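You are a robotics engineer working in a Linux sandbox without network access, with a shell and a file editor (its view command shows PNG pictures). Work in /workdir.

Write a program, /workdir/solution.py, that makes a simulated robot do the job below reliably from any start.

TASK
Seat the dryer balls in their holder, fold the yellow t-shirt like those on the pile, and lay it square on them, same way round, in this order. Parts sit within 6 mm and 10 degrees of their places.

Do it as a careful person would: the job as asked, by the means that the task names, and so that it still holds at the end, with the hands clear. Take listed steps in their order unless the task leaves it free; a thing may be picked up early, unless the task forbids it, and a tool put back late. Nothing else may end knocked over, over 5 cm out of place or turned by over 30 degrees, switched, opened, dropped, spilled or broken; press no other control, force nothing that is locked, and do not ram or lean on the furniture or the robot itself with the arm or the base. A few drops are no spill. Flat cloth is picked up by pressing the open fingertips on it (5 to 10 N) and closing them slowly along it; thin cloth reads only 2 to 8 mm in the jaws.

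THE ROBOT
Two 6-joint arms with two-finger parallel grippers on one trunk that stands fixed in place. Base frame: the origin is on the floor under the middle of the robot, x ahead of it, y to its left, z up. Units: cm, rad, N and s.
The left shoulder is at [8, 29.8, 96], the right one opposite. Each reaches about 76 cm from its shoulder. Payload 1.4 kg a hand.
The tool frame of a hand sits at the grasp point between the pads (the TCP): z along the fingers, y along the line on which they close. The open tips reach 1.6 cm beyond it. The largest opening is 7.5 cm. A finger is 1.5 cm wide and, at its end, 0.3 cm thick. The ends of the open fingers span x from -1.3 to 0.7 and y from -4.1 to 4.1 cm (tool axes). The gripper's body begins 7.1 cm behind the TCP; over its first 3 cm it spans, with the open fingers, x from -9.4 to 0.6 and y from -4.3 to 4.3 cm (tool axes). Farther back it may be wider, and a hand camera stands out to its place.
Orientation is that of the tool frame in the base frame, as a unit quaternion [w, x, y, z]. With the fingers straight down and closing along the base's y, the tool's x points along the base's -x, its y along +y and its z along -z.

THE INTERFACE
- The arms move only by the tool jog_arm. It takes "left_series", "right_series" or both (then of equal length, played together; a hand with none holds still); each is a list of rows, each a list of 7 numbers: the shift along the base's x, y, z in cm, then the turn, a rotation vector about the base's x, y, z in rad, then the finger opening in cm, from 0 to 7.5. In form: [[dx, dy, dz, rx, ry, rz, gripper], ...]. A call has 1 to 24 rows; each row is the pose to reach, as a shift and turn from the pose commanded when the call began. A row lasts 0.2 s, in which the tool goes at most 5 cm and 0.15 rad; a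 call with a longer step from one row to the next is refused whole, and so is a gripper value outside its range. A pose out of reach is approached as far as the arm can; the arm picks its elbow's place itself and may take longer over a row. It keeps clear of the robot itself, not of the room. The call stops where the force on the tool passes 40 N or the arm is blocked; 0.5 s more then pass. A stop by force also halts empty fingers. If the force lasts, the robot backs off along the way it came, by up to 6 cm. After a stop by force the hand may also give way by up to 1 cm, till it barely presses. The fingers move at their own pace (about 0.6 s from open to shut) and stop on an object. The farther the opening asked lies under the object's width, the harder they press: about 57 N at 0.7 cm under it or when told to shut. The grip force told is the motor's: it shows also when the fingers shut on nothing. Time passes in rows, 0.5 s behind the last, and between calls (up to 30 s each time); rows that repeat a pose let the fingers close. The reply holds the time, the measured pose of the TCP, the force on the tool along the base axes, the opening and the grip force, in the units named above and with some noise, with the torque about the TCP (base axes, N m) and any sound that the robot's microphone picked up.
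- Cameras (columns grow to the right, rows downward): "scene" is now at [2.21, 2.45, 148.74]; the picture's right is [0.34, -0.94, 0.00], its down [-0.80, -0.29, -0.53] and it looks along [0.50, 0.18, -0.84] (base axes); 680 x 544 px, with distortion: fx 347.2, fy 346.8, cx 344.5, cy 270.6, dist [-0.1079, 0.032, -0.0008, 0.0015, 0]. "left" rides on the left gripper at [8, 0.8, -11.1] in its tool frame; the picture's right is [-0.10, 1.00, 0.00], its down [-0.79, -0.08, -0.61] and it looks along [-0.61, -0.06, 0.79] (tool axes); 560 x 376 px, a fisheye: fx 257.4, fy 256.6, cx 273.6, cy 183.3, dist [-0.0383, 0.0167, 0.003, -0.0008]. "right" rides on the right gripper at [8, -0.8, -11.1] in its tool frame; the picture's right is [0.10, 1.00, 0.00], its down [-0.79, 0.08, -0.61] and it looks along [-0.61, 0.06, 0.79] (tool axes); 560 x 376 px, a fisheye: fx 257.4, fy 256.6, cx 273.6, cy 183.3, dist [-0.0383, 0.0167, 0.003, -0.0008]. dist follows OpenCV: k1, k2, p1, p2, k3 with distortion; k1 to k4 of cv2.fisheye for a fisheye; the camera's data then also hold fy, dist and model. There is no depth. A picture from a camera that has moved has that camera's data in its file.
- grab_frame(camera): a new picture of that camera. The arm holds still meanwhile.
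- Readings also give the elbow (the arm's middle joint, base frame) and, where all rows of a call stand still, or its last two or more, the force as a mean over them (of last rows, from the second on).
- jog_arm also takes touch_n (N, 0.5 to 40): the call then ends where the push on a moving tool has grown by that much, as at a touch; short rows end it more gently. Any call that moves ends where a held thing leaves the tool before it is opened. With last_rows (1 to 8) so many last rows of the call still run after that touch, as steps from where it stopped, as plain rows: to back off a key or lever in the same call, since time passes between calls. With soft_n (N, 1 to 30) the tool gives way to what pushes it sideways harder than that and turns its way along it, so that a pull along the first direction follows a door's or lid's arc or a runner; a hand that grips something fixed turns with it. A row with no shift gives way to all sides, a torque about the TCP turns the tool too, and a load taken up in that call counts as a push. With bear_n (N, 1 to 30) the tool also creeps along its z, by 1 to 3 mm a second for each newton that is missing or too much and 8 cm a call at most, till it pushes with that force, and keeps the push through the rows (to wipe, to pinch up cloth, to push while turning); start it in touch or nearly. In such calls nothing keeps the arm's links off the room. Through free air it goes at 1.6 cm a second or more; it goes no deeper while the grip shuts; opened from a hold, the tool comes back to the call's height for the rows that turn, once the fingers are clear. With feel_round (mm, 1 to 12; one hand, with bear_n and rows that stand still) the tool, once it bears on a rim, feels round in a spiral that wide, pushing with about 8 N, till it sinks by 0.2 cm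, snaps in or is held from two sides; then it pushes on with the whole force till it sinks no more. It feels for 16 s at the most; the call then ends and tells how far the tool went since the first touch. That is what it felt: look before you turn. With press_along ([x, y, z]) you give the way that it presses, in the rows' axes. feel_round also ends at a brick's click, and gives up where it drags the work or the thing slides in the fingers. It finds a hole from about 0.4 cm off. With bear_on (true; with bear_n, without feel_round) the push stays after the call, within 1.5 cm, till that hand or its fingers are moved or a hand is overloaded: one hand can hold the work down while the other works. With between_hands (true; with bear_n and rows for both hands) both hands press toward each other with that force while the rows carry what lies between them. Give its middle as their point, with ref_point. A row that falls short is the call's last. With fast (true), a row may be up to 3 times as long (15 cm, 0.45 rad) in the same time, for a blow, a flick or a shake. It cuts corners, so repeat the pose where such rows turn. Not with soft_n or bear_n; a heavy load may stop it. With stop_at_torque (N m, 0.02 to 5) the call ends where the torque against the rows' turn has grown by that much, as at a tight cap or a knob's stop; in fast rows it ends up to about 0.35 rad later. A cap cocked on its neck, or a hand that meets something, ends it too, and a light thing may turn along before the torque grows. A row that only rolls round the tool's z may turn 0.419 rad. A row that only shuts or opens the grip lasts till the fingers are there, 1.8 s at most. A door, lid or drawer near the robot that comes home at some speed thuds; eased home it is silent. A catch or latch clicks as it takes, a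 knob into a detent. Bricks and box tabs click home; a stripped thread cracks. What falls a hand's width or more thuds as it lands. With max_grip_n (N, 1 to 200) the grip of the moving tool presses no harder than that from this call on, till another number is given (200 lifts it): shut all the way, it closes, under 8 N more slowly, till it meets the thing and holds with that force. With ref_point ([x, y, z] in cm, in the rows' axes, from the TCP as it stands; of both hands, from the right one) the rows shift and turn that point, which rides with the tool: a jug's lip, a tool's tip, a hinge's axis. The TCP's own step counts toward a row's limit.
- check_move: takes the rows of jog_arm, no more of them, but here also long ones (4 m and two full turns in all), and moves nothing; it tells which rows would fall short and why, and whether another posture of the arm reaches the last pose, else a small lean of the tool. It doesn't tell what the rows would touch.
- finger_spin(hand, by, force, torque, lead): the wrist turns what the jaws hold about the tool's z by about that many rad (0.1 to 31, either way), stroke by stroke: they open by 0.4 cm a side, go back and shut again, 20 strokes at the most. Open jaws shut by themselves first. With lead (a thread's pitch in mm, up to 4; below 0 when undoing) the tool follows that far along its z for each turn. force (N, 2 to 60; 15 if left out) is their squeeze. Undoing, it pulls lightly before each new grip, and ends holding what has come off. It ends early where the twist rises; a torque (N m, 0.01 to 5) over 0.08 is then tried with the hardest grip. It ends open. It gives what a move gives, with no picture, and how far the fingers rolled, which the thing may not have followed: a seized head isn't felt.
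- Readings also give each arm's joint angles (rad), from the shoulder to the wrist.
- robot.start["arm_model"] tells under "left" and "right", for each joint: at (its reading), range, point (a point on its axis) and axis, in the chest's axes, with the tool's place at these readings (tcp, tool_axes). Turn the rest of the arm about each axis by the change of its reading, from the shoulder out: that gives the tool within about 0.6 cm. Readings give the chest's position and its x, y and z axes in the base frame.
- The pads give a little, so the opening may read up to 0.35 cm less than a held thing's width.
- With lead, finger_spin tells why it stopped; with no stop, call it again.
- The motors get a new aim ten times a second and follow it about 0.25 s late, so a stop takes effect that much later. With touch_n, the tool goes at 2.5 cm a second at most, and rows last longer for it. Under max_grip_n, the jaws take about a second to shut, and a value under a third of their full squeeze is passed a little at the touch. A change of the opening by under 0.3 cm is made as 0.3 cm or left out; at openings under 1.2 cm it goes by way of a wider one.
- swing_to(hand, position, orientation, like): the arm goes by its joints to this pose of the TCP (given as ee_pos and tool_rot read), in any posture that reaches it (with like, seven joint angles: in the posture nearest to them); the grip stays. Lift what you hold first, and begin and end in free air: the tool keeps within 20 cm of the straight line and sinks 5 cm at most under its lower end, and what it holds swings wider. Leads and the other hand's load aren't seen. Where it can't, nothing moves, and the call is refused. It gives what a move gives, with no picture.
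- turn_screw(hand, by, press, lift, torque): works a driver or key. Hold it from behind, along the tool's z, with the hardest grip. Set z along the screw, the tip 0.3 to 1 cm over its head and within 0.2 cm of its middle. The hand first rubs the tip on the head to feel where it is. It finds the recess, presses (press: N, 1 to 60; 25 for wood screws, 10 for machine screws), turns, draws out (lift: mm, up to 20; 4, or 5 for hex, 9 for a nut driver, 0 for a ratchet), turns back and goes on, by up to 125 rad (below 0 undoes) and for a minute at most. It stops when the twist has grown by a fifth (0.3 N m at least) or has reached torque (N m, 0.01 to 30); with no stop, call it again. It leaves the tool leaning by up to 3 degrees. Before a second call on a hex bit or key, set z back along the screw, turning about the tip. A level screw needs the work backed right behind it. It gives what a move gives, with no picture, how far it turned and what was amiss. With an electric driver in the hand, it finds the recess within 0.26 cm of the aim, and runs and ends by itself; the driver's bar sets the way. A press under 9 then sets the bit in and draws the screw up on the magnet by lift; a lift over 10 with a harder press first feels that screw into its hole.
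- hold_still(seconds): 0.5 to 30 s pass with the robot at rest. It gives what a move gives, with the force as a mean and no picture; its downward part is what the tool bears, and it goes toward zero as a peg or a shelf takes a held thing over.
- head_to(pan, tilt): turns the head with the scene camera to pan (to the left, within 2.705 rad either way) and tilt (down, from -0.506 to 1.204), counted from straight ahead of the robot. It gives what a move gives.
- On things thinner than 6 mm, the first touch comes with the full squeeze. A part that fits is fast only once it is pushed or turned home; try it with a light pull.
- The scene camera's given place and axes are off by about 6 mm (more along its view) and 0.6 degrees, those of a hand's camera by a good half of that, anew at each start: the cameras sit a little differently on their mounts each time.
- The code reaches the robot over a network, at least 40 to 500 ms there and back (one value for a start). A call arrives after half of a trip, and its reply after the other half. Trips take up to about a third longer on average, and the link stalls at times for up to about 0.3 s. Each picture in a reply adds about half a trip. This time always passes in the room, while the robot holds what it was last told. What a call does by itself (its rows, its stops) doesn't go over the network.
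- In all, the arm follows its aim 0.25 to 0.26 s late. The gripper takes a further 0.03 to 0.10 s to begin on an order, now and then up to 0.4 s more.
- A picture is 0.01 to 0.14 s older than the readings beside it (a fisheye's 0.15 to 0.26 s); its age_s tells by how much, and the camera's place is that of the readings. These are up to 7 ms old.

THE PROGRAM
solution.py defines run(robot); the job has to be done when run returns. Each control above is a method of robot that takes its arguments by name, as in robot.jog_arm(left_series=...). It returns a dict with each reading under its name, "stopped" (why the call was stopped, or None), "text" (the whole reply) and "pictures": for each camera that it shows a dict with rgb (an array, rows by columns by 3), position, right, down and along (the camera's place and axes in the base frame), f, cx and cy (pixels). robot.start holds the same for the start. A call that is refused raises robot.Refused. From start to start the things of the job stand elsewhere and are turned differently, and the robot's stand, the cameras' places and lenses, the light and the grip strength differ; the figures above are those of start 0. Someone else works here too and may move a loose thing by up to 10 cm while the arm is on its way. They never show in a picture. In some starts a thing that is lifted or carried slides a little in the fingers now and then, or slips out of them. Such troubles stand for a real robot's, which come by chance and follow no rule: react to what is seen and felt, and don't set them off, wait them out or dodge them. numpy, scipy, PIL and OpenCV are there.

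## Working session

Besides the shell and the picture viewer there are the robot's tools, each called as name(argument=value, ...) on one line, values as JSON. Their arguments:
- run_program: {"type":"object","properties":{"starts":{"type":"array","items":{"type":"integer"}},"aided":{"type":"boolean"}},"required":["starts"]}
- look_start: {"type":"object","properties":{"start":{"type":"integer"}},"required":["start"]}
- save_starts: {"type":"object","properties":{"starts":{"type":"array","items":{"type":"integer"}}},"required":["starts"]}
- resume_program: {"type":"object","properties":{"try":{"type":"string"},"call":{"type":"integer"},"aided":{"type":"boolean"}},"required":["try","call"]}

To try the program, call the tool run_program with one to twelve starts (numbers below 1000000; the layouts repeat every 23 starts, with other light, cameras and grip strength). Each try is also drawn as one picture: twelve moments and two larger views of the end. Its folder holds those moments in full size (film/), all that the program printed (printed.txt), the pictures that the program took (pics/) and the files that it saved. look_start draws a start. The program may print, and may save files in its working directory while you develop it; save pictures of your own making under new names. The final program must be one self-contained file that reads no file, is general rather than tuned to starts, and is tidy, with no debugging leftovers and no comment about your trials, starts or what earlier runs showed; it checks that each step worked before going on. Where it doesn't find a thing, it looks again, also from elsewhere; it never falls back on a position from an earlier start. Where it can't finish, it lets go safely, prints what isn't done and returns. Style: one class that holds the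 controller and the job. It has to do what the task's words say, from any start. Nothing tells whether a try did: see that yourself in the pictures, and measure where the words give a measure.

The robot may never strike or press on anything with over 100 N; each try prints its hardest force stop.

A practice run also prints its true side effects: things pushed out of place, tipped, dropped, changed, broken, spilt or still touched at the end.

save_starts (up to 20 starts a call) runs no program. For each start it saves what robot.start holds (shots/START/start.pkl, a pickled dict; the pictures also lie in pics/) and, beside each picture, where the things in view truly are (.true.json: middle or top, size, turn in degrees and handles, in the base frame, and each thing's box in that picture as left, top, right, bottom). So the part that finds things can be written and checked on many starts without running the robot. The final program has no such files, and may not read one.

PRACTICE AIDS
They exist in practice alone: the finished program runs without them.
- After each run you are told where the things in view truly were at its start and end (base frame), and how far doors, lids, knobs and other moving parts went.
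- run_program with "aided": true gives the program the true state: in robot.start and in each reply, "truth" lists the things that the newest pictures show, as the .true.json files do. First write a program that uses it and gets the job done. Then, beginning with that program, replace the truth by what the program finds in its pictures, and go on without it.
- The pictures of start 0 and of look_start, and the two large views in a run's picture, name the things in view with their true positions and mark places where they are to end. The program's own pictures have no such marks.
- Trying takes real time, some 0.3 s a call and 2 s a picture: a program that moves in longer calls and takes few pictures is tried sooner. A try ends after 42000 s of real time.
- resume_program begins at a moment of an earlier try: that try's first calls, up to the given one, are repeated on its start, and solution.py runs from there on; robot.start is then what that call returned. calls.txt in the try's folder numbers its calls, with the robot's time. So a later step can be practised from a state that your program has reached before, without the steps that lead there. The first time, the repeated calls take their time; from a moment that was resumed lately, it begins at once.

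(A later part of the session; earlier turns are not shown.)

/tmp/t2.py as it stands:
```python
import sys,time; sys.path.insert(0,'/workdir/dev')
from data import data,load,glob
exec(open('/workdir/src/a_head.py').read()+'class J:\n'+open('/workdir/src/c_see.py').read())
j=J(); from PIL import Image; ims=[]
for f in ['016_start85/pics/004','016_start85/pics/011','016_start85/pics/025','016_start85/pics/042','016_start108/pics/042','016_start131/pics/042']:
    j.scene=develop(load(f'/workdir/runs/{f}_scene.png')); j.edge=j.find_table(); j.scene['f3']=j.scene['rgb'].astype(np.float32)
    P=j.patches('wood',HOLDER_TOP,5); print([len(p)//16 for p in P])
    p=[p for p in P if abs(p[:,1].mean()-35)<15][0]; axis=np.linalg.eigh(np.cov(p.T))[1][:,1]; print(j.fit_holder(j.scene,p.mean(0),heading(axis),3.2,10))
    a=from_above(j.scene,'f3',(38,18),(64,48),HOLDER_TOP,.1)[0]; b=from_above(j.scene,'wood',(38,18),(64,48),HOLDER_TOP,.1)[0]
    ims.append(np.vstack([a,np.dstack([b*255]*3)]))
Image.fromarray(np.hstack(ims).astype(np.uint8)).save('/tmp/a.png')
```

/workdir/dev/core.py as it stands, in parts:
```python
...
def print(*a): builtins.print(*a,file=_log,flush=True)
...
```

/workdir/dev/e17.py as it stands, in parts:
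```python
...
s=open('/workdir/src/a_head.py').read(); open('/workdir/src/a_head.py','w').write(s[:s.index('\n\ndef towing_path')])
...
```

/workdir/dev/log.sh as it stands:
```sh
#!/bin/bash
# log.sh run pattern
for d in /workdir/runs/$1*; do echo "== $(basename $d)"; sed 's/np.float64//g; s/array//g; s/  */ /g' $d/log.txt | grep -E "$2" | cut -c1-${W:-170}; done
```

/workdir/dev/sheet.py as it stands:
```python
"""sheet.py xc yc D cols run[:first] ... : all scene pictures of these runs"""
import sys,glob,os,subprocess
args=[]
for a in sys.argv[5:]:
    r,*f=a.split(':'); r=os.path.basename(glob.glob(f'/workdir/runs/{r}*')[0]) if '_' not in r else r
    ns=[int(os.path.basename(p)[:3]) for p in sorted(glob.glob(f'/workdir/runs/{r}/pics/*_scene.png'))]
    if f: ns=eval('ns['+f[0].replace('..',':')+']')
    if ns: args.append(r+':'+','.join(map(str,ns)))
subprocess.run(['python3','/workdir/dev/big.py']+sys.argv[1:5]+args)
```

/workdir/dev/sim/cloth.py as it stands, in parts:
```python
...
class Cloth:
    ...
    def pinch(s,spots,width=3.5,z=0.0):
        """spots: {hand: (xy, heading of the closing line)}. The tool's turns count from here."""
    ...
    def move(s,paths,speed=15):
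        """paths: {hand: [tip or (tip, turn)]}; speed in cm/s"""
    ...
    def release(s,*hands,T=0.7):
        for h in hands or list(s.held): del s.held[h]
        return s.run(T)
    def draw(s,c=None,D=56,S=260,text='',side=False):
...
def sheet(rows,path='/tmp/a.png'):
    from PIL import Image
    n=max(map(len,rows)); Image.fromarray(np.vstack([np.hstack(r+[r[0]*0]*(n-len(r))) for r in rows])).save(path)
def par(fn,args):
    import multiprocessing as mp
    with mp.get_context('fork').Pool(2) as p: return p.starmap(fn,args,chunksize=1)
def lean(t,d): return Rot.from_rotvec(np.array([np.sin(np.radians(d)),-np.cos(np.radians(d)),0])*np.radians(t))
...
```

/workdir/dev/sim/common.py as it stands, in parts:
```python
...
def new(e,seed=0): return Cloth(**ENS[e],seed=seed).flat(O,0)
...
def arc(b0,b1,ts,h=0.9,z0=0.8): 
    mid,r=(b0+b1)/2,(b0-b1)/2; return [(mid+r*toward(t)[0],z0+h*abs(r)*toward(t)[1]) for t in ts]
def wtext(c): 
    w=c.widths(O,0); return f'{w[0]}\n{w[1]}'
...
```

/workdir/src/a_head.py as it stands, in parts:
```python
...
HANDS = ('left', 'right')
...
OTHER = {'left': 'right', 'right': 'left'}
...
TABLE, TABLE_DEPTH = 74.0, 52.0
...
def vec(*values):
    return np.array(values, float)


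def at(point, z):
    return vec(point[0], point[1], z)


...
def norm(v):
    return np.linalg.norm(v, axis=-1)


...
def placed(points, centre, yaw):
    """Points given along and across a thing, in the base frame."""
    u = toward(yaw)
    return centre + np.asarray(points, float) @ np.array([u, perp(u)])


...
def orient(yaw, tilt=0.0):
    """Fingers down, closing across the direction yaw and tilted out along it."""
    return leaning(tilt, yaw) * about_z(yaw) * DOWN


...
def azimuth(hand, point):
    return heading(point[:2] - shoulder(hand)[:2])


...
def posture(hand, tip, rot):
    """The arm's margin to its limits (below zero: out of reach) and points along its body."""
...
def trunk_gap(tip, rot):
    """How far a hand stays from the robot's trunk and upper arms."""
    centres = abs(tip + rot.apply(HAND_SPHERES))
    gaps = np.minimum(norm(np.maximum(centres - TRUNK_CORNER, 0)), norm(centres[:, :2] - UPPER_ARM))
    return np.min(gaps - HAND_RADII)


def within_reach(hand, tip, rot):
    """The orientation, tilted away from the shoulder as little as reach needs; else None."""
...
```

View /tmp/a.png

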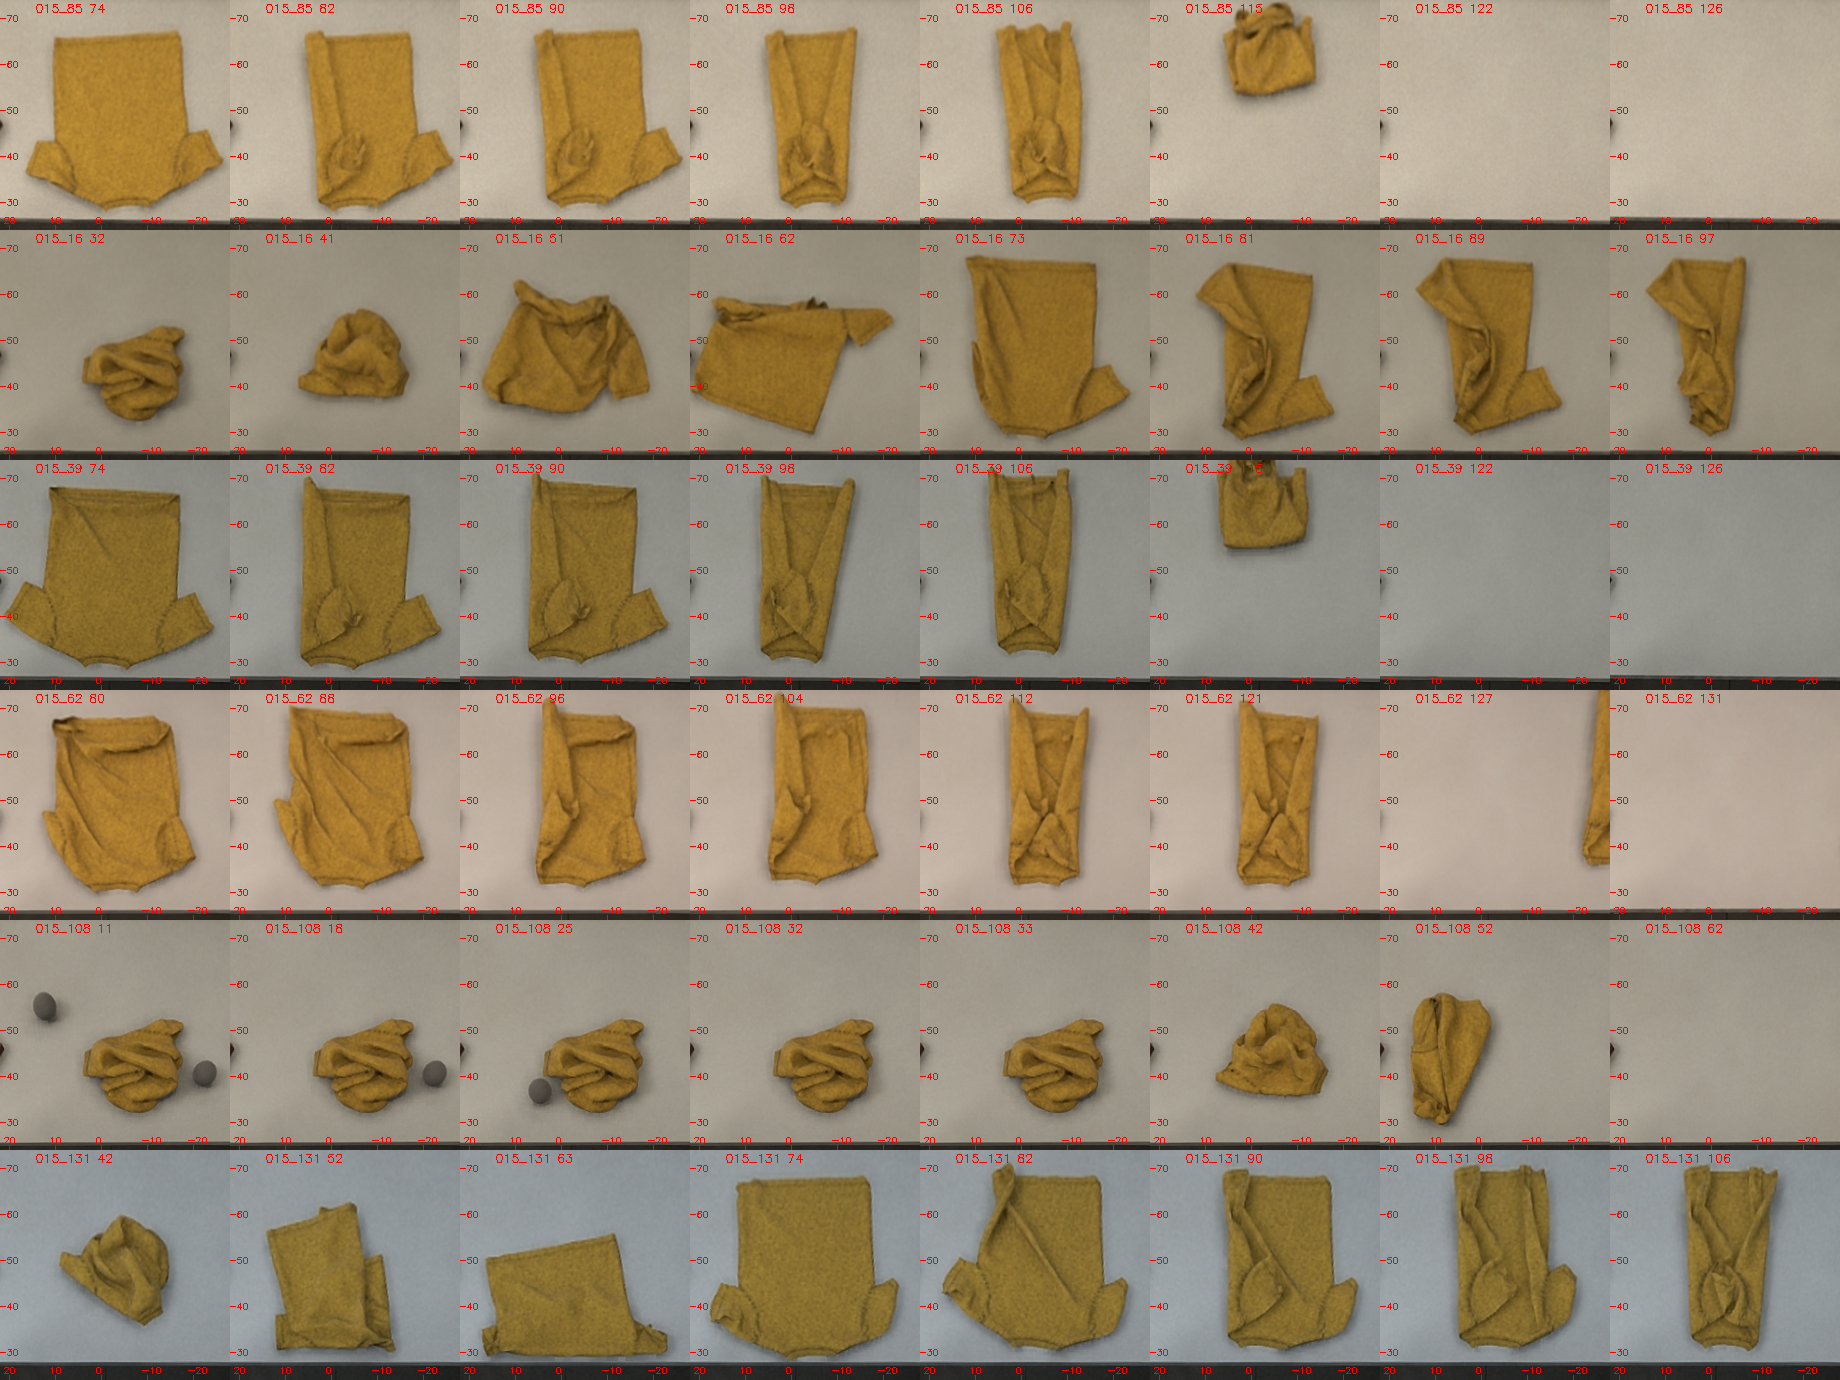

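```bash
cd /workdir; python3 dev/probe2.py; cat dev/probe.py | head -50; cat dev/t2.py dev/t3.py | head -70; grep -h -o "'[a-z_]*reach[a-z_]*', [^)]*)" runs/03*/log.txt | head; grep -h refused runs/*/log.txt | head -20 | cut -c1-330
```

```text
Counter({'ok': 676, ('the arm would meet the other arm', True): 559, ('joint 6 at its end (1 is at the sho', False): 16}) 559
left hand would fall short: row 15, 16, 17 (row 15: the arm would meet the other arm; short by 0.4 cm and 0.0 rad; another posture of the arm reaches the last pose)
right hand would fall short: row 16, 17 (row 16: the arm would meet the other arm; short by 1.0 cm and 0.0 rad; another posture of the arm reaches the last pose)
[ 4.   7.  -3.6] [[-9.5, 4.5, 1.4], [10.8, -15.2, -1.7], [-5.1, -19.5, 6.4]] [-2.1 -1.6 -0.6 -0.   0.7  1.5  2.6] [ 16  18 733   0 351]
[4.  5.1 4.9] [[0.3, -3.2, 3.9], [10.5, -9.4, 1.3], [-4.6, -19.7, 6.8], [-3.4, -12.3, 2.7]] [-2.1 -1.6 -0.7  0.   0.7  1.5  2.7] [  31   28 1044   15]
import json,glob,re,collections,numpy as np
g={}; exec(open('/workdir/src/a_head.py').read(),g); Rot=g['Rot']
why=collections.Counter(); B=[]; F=[]
for f in glob.glob('/workdir/runs/031*/probe.jsonl'):
    for l in open(f):
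        d=json.loads(l); rot=Rot.from_quat(d['q']); m=re.search(r'\(row (\d+): ([^;]*); short by (\S+) cm',d['t'])
        xs=d['xs']
        if not m: why['ok']+=1; F+=[(np.array([x,d['y'],d['z']]),rot) for x in xs]; continue
        r=int(m[1]); why[(m[2][:30],r>2)]+=1
        if r>2:
            F+=[(np.array([x,d['y'],d['z']]),rot) for x in xs[:r-2]]
            if 'body' in m[2]: B.append((np.array([xs[r-2]+float(m[3]),d['y'],d['z']]),rot))
if __name__=='__main__':
    print(why,len(B),len(F))
    import matplotlib; matplotlib.use('Agg'); import matplotlib.pyplot as P
    fig,ax=P.subplots(2,4,figsize=(17,9))
    for k,(name,get) in enumerate([('wrist',lambda t,r:t-r.apply(g['TIP']+[4.4,0,16.63])),('j4',lambda t,r:g['posture']('left',t,r)[1][3]),('cam',lambda t,r:t+r.apply([9,0,-12.5])),('tip',lambda t,r:t)]):
        b=np.array([get(*p) for p in B if g['posture']('left',*p)[1] is not None]); f=np.array([get(*p) for p in F[::3]])
        ax[0,k].scatter(f[:,1],f[:,0],s=2,c='0.7'); ax[0,k].scatter(b[:,1],b[:,0],s=6,c=b[:,2]); ax[0,k].set_title(name); ax[0,k].set_ylim(-10,40); ax[0,k].grid()
        ax[1,k].scatter(b[:,0],b[:,2],s=6,c=b[:,1]); ax[1,k].grid()
    P.tight_layout(); P.savefig('/tmp/a.png',dpi=90)
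def trial(job, steps):
    job.shift={'left':vec(0.6,-0.3),'right':vec(1.4,0.7)}
    job.survey()
    return steps[1:]
def trial(job, steps):
    import json
    job.park(*HANDS)
    rng=np.random.default_rng(int(os.getcwd().split('start')[-1])); out=open('probe.jsonl','w'); n=0
    while n<450 and time.time()-job.t0<300:
        lane=rng.uniform(-12,12); x=rng.choice([36,36,rng.uniform(36,62)]); ys=np.arange(19,1.5,-1.0); P={}; rec={}
        for h in HANDS:
            t=vec(x+rng.choice([0,rng.uniform(-4,4)]),lane,rng.choice([74.5,74.5,78]))
            az=azimuth(h,t+(0,8*SIDE[h],0))
            yaw=rng.choice([az+rng.uniform(-100,100),-SIDE[h]*rng.uniform(50,110)])
            rot=within_reach(h,t+(0,3*SIDE[h],0),orient(yaw,rng.choice([0,0,rng.uniform(0,50)])))
            if rot is None or min(posture(h,t+(0,y*SIDE[h],0),rot)[0] for y in (19,10,2))<0.02: break
            P[h]=[(vec(38,32*SIDE[h],92),orient(0,10),3.5)]+[(t+(0,y*SIDE[h],0),rot,3.5) for y in ys]
            rec[h]=[t.tolist(),rot.as_quat().tolist()]
        if len(P)<2: continue
        rec['t']=job.robot.check_move(**job.series(P))['text']
        out.write(json.dumps(rec)+'\n'); out.flush(); n+=1
    return []
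   refused, gap 18.2 cost 9.8
   refused, gap 19.62 cost 14.7
   refused, gap 21.3 cost 20.3
   refused, gap 22.72 cost 25.2
   refused, gap 18.2 cost 9.8
   refused, gap 19.62 cost 14.7
   refused, gap 21.3 cost 20.3
   refused, gap 22.72 cost 25.2
   refused, gap 17.1 cost 4.2
   refused, gap 18.8 cost 9.8
   refused, gap 20.23 cost 14.7
   refused, gap 21.91 cost 20.3
   refused, gap 23.31 cost 25.2
   refused, gap 17.1 cost 4.2
   refused, gap 18.8 cost 9.8
   refused, gap 20.23 cost 14.7
   refused, gap 21.91 cost 20.3
   refused, gap 23.31 cost 25.2
   refused, gap 17.1 cost 4.2
   refused, gap 18.8 cost 9.8
```

```bash
cd /workdir; cat > dev/k1.py <<'E'
import sys,itertools,numpy as np
exec(open('/workdir/src/a_head.py').read().split('np.set_print')[0]+open('/workdir/src/a_head.py').read().split('flush=True)  #DBG')[1])
np.set_printoptions(precision=1,suppress=True,linewidth=170)
RAD=np.array([4,4,4,5.1,6.8,4,2,5.5])
def st(hand,tips):
    out=[]
    az=azimuth(hand,tips[0])
    for sw,t in itertools.product(range(-45,46,15),(0,10,20,28,36,43,50)):
        f=orient(az+sw,t)
        if posture(hand,tips[0],f)[0]<0.04 or trunk_gap(tips[0],f)<1: continue
        rots=[f]+[within_reach(hand,p,f) for p in tips[1:]]
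        if any(r is None for r in rots): continue
        out.append((sw,t,np.array([posture(hand,p,r)[1] for p,r in zip(tips,rots)]),min(trunk_gap(p,r) for p,r in zip(tips,rots))))
    return out
def best(tips,tmax=43):
    S=[[s for s in st(h,tips[h]) if s[1]<=tmax] for h in HANDS]; r=[]
    for a,b in itertools.product(*S):
        g=(norm(a[2][:,:,None]-b[2][:,None])-RAD[:,None]-RAD).min()
        r.append((a[1]+b[1]+0.3*(abs(a[0])+abs(b[0]))+30*max(0,2.5-g),g,a[:2],b[:2]))
    return min(r) if r else None
def txt(r): return '        --            ' if r is None else f'g{r[1]:4.1f} L{r[2][0]:3d}/{r[2][1]:2d} R{r[3][0]:3d}/{r[3][1]:2d} '
if __name__=='__main__':
  for hem,lane,th in [(56,0,0),(60,0,0),(64,0,0),(67,0,0),(60,-8,0),(64,-8,0),(60,-15,0),(60,-4,20),(64,-4,20)]:
    for side in (1,-1):
        P=lambda a,b,z:at(placed((a-18,-side*b),vec(hem-18,lane),180+th),TABLE+z)
        far=[P(1,12.6,0),P(1,9,4),P(1,5.5,1.5)]; row=f'hem{hem} lane{lane:3d} th{th:2d} side{side:2d} '
        for cross_far in (0,1):
            for (a,b,e) in ((26.5,20,0),(31,16,0.5),(32.5,13,3.5)):
                near=[P(a,b,0),P(a,(b+e)/2,0.8+0.45*(b-e)),P(a,e,2)]
                fh='left' if (side==1)!=bool(cross_far) else 'right'
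                row+=txt(best({fh:far,OTHER[fh]:near}))+'|'
            row+='|'
        print(row,flush=True)
E
time python3 dev/k1.py
```

```text
hem56 lane  0 th 0 side 1 g 4.4 L  0/10 R  0/28 |g 3.8 L  0/10 R  0/10 |g 2.6 L  0/10 R  0/ 0 ||g 2.7 L 15/ 0 R 30/43 |g 2.9 L-15/ 0 R 15/43 |g 4.5 L-15/ 0 R  0/43 ||
hem56 lane  0 th 0 side-1 g 4.4 L  0/28 R  0/10 |g 3.8 L  0/10 R  0/10 |g 2.6 L  0/ 0 R  0/10 ||g 2.7 L-30/43 R-15/ 0 |g 2.9 L-15/43 R 15/ 0 |g 4.5 L  0/43 R 15/ 0 ||
hem60 lane  0 th 0 side 1 g 2.8 L  0/20 R  0/28 |g 4.8 L  0/20 R  0/20 |g 3.7 L  0/20 R  0/10 ||        --            |        --            |        --            ||
hem60 lane  0 th 0 side-1 g 2.8 L  0/28 R  0/20 |g 4.8 L  0/20 R  0/20 |g 3.7 L  0/10 R  0/20 ||        --            |        --            |        --            ||
hem64 lane  0 th 0 side 1 g 3.7 L  0/28 R  0/36 |g 2.7 L  0/28 R  0/20 |g 2.6 L-30/28 R  0/10 ||        --            |        --            |        --            ||
hem64 lane  0 th 0 side-1 g 3.7 L  0/36 R  0/28 |g 2.7 L  0/20 R  0/28 |g 2.6 L  0/10 R 30/28 ||        --            |        --            |        --            ||
hem67 lane  0 th 0 side 1 g 2.4 L  0/36 R  0/36 |g 2.4 L-15/36 R  0/20 |g 4.3 L  0/36 R  0/20 ||        --            |        --            |        --            ||
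hem67 lane  0 th 0 side-1 g 2.4 L  0/36 R  0/36 |g 2.4 L  0/20 R 15/36 |g 4.3 L  0/20 R  0/36 ||        --            |        --            |        --            ||
hem60 lane -8 th 0 side 1 g 4.5 L  0/28 R  0/28 |g 2.9 L-15/28 R  0/10 |g 5.4 L  0/28 R  0/10 ||g 2.8 L  0/20 R  0/36 |g 2.9 L  0/10 R 15/36 |g 2.5 L 15/ 0 R 15/36 ||
hem60 lane -8 th 0 side-1 g 3.5 L  0/36 R  0/20 |g 5.4 L  0/28 R  0/20 |g 5.4 L  0/20 R  0/20 ||        --            |        --            |        --            ||
hem64 lane -8 th 0 side 1 g 3.0 L-15/36 R  0/28 |g 2.7 L-30/36 R  0/10 |g 4.2 L  0/36 R  0/10 ||g 2.9 L  0/28 R  0/43 |g 3.5 L  0/20 R  0/43 |g 3.4 L  0/10 R  0/43 ||
hem64 lane -8 th 0 side-1 g 4.4 L  0/43 R  0/28 |g 3.5 L  0/28 R  0/28 |g 3.3 L  0/20 R  0/28 ||        --            |        --            |        --            ||
hem60 lane-15 th 0 side 1 g 3.2 L-15/36 R  0/20 |g 4.4 L  0/36 R  0/10 |g 3.4 L  0/36 R  0/ 0 ||g 4.7 L  0/28 R  0/28 |g 4.2 L  0/20 R  0/28 |g 2.9 L  0/10 R  0/28 ||
hem60 lane-15 th 0 side-1         --            |g 8.4 L  0/43 R  0/20 |g 8.7 L  0/36 R  0/20 ||        --            |        --            |        --            ||
hem60 lane -4 th20 side 1 g 4.3 L  0/10 R  0/10 |g 5.8 L  0/10 R  0/ 0 |g 8.3 L  0/10 R  0/ 0 ||g 3.4 L-30/36 R 15/43 |g-1.5 L-15/10 R 30/43 |g 1.8 L-15/10 R 30/43 ||
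hem60 lane -4 th20 side-1 g 2.8 L  0/43 R 30/36 |g 3.8 L  0/43 R  0/28 |g 3.7 L  0/36 R  0/28 ||        --            |        --            |        --            ||
hem64 lane -4 th20 side 1 g 2.8 L  0/20 R  0/10 |g 4.2 L  0/20 R  0/ 0 |g 7.1 L  0/20 R  0/ 0 ||        --            |        --            |        --            ||
hem64 lane -4 th20 side-1         --            |g 2.4 L  0/43 R  0/43 |g 3.8 L  0/43 R  0/36 ||        --            |        --            |        --            ||
real	0m4.957s
user	0m5.116s
sys	0m0.036s
```

```bash
cd /workdir/dev/sim; cat > y1.py <<'E'
from common import *
def side2(c,s,grip,end,hem=5.3,ln=0,hk=0.9,wd=3.5,da=0,lnh=0,zc=2.3):
    a,b=near(c,grip[0],grip[1]*s); b*=s; a2,b2=near(c,1.1,12.3*s); b2*=s
    c.pinch({'c':((a,s*b),37*s),'h':((a2,s*b2),105*s)},wd); ts=(35,80,130); K=(0.2,0.5,0.8,1)
    c.move({'c':[((a+da*t,s*q,z),lean(ln*t,90*s)) for (q,z),t in zip(arc(b,end,ts,hk)+[(end,zc)],K)],'h':[((a2-0.5,s*q,z),lean(lnh*t,90*s)) for (q,z),t in zip(arc(b2,hem,ts)+[(hem,1.5)],K)]},16); return c.release()
V=[('cuff',((26.3,19.3),-1.0),{}),('cuff ln20 hk.7',((26.3,19.3),-1.0),dict(ln=20,hk=0.7)),('cuff top',((28,20.3),-2.0),dict(hk=0.7)),('upper',((30,16),2),{}),('cuff low',((23.5,18.2),0),dict(hk=0.7)),('cuff da1',((26.3,19.3),-1.0),dict(hk=0.7,da=1.2,hem=5))]
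def f(e,v):
    n,a,k=V[v]; c=new(e)
    for s in (1,-1): side2(c,s,*a,**k)
    pickle.dump(c,open(f'/tmp/sim_y1_{e}_{v}.pkl','wb'))
    return c.draw(D=44,text=n+'\n'+wtext(c))
if __name__=='__main__':
    r=par(f,[(e,v) for e in range(4) for v in range(len(V))]); n=len(V); sheet([r[i:i+n] for i in range(0,len(r),n)])
E
time python3 y1.py
```

```text
real	0m41.408s
user	1m21.472s
sys	0m0.072s
```

View /tmp/a.png

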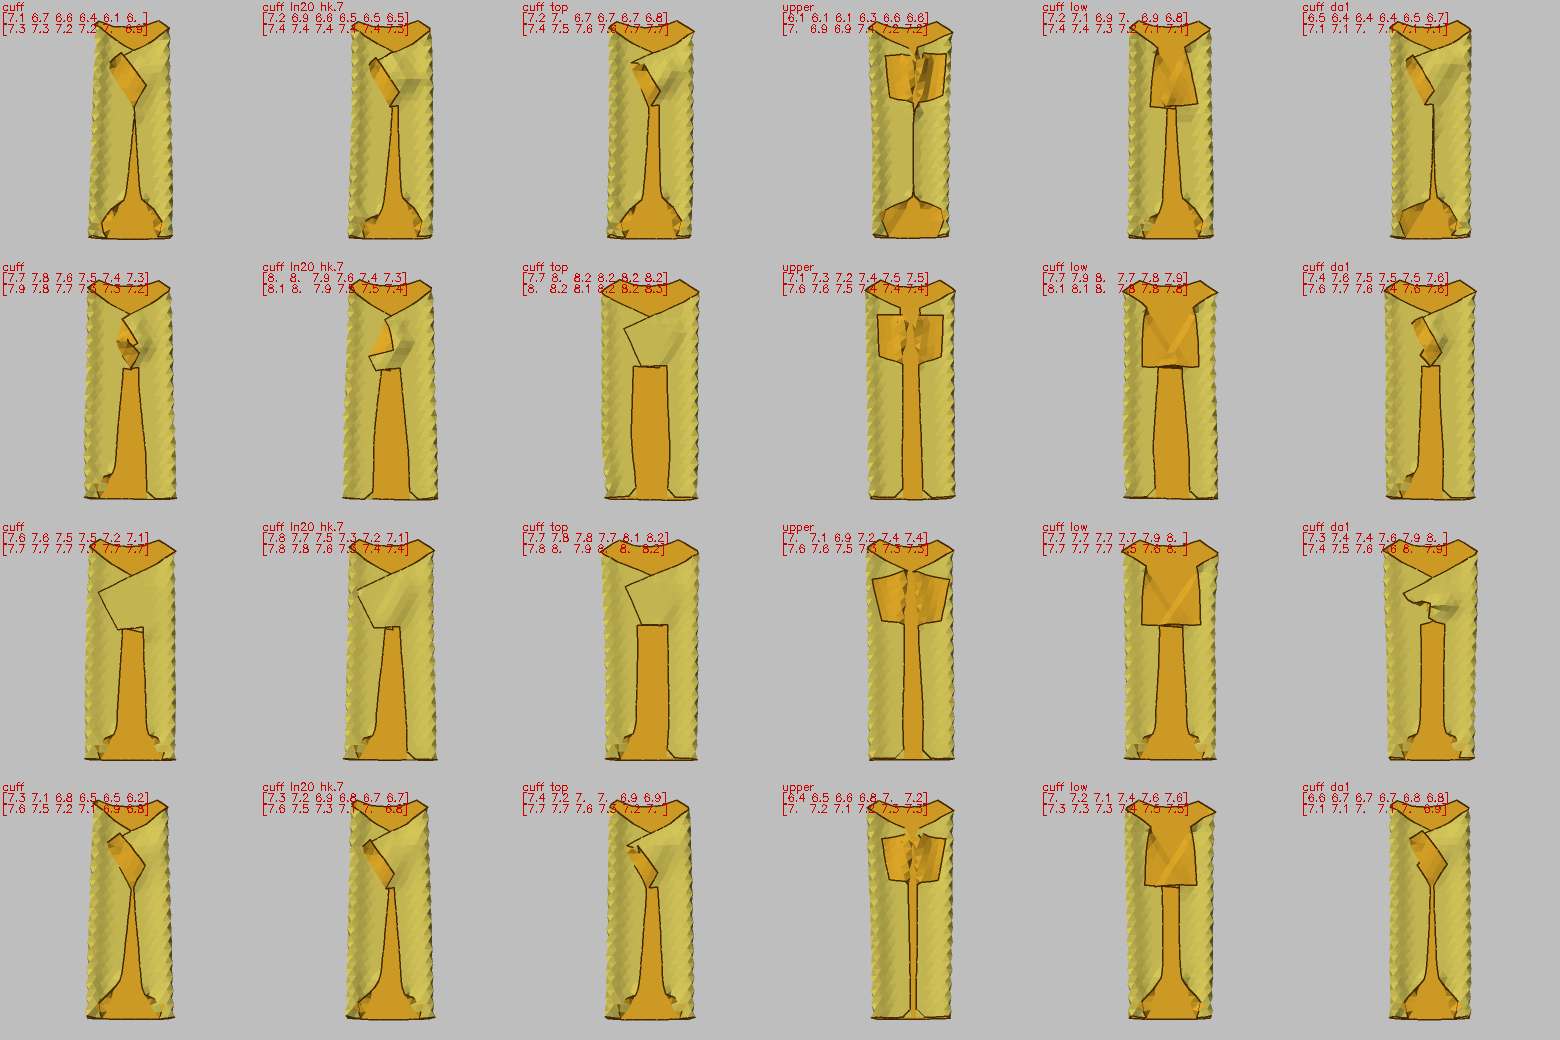

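```bash
cd /workdir; for r in 019 020 021 022 023 024; do echo $r $(ls runs/${r}_start85/pics | grep scene | cut -c1-3 | tr '\n' ' '); done; W=200 dev/log.sh 02[0-4] 'DRAG|CARRY|RESULT|packet|watch|stance'; S=260 Z=77 python3 dev/sheet.py 52 -32 70 7 020_start85:-7.. 021_start85:-7.. 022_start85:-7.. 023_start85:-7.. 024_start85:-7..; grep -n "def towing_path" -A32 src_v2/a_head.py; grep PIVOT src_v2/a_head.py
```

```text
019 078 078 086 086 090 090
020 113 113 114 114 119 119 122 122
021 125 125 126 126 133 133 135 135 137 137 139 139 142 142
022 126 126 127 127 134 134 136 136 138 138 140 140 143 143
023 145 145 146 146 152 152
024 146 146 147 147 153 153
== 020_start85
 packet [50.2 -4.6] 5.0 22.2 19.3
== 021_start85
 packet [50.2 -4.6] 5.0 22.2 19.3
== 022_start85
 packet [50.2 -4.5] 6.0 22.2 19.3
== 023_start85
== 024_start85
226:def towing_path(start, first, goal, last, allowed):
227-    """Points and headings for a hand that tows a thing, turning it from heading first to last.
228-
229-    The thing's tail follows a curve, as wide as the points that are allowed to the hand permit.
230-    """
231-    t = np.linspace(0, 1, 400)[:, None]
232-    begin, end = start - DRAWBAR * toward(first), goal - DRAWBAR * toward(last)
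233-    for bend in np.array([0.4, 0.32, 0.24, 0.17, 0.1, 0.05]) * norm(end - begin):
234-        tail = ((1 - t) ** 3 * begin + 3 * t * (1 - t) ** 2 * (begin + 0.2 * norm(end - begin) * toward(first))
235-                + 3 * t * t * (1 - t) * (end - bend * toward(last)) + t ** 3 * end)
236-        ahead = unit(np.gradient(tail, axis=0))
237-        points = tail + DRAWBAR * ahead
238-        if allowed(points).all():
239-            break
240-    gone = np.r_[0, np.cumsum(norm(np.diff(points, axis=0)))]
241-    picks = np.searchsorted(gone, np.linspace(0, gone[-1] - 1e-6, 11))
242-    note('  tow bend', bend, 'ok', allowed(points).all(), 'len', gone[-1], 'max x', points[:, 0].max(), 'r', distance('right', points).max())  #DBG
243-    return points[picks], heading(ahead[picks].T), gone[picks]
244-
PIVOT = 18.0  # from the hand to the point about which it swings a folded shirt that lies
```

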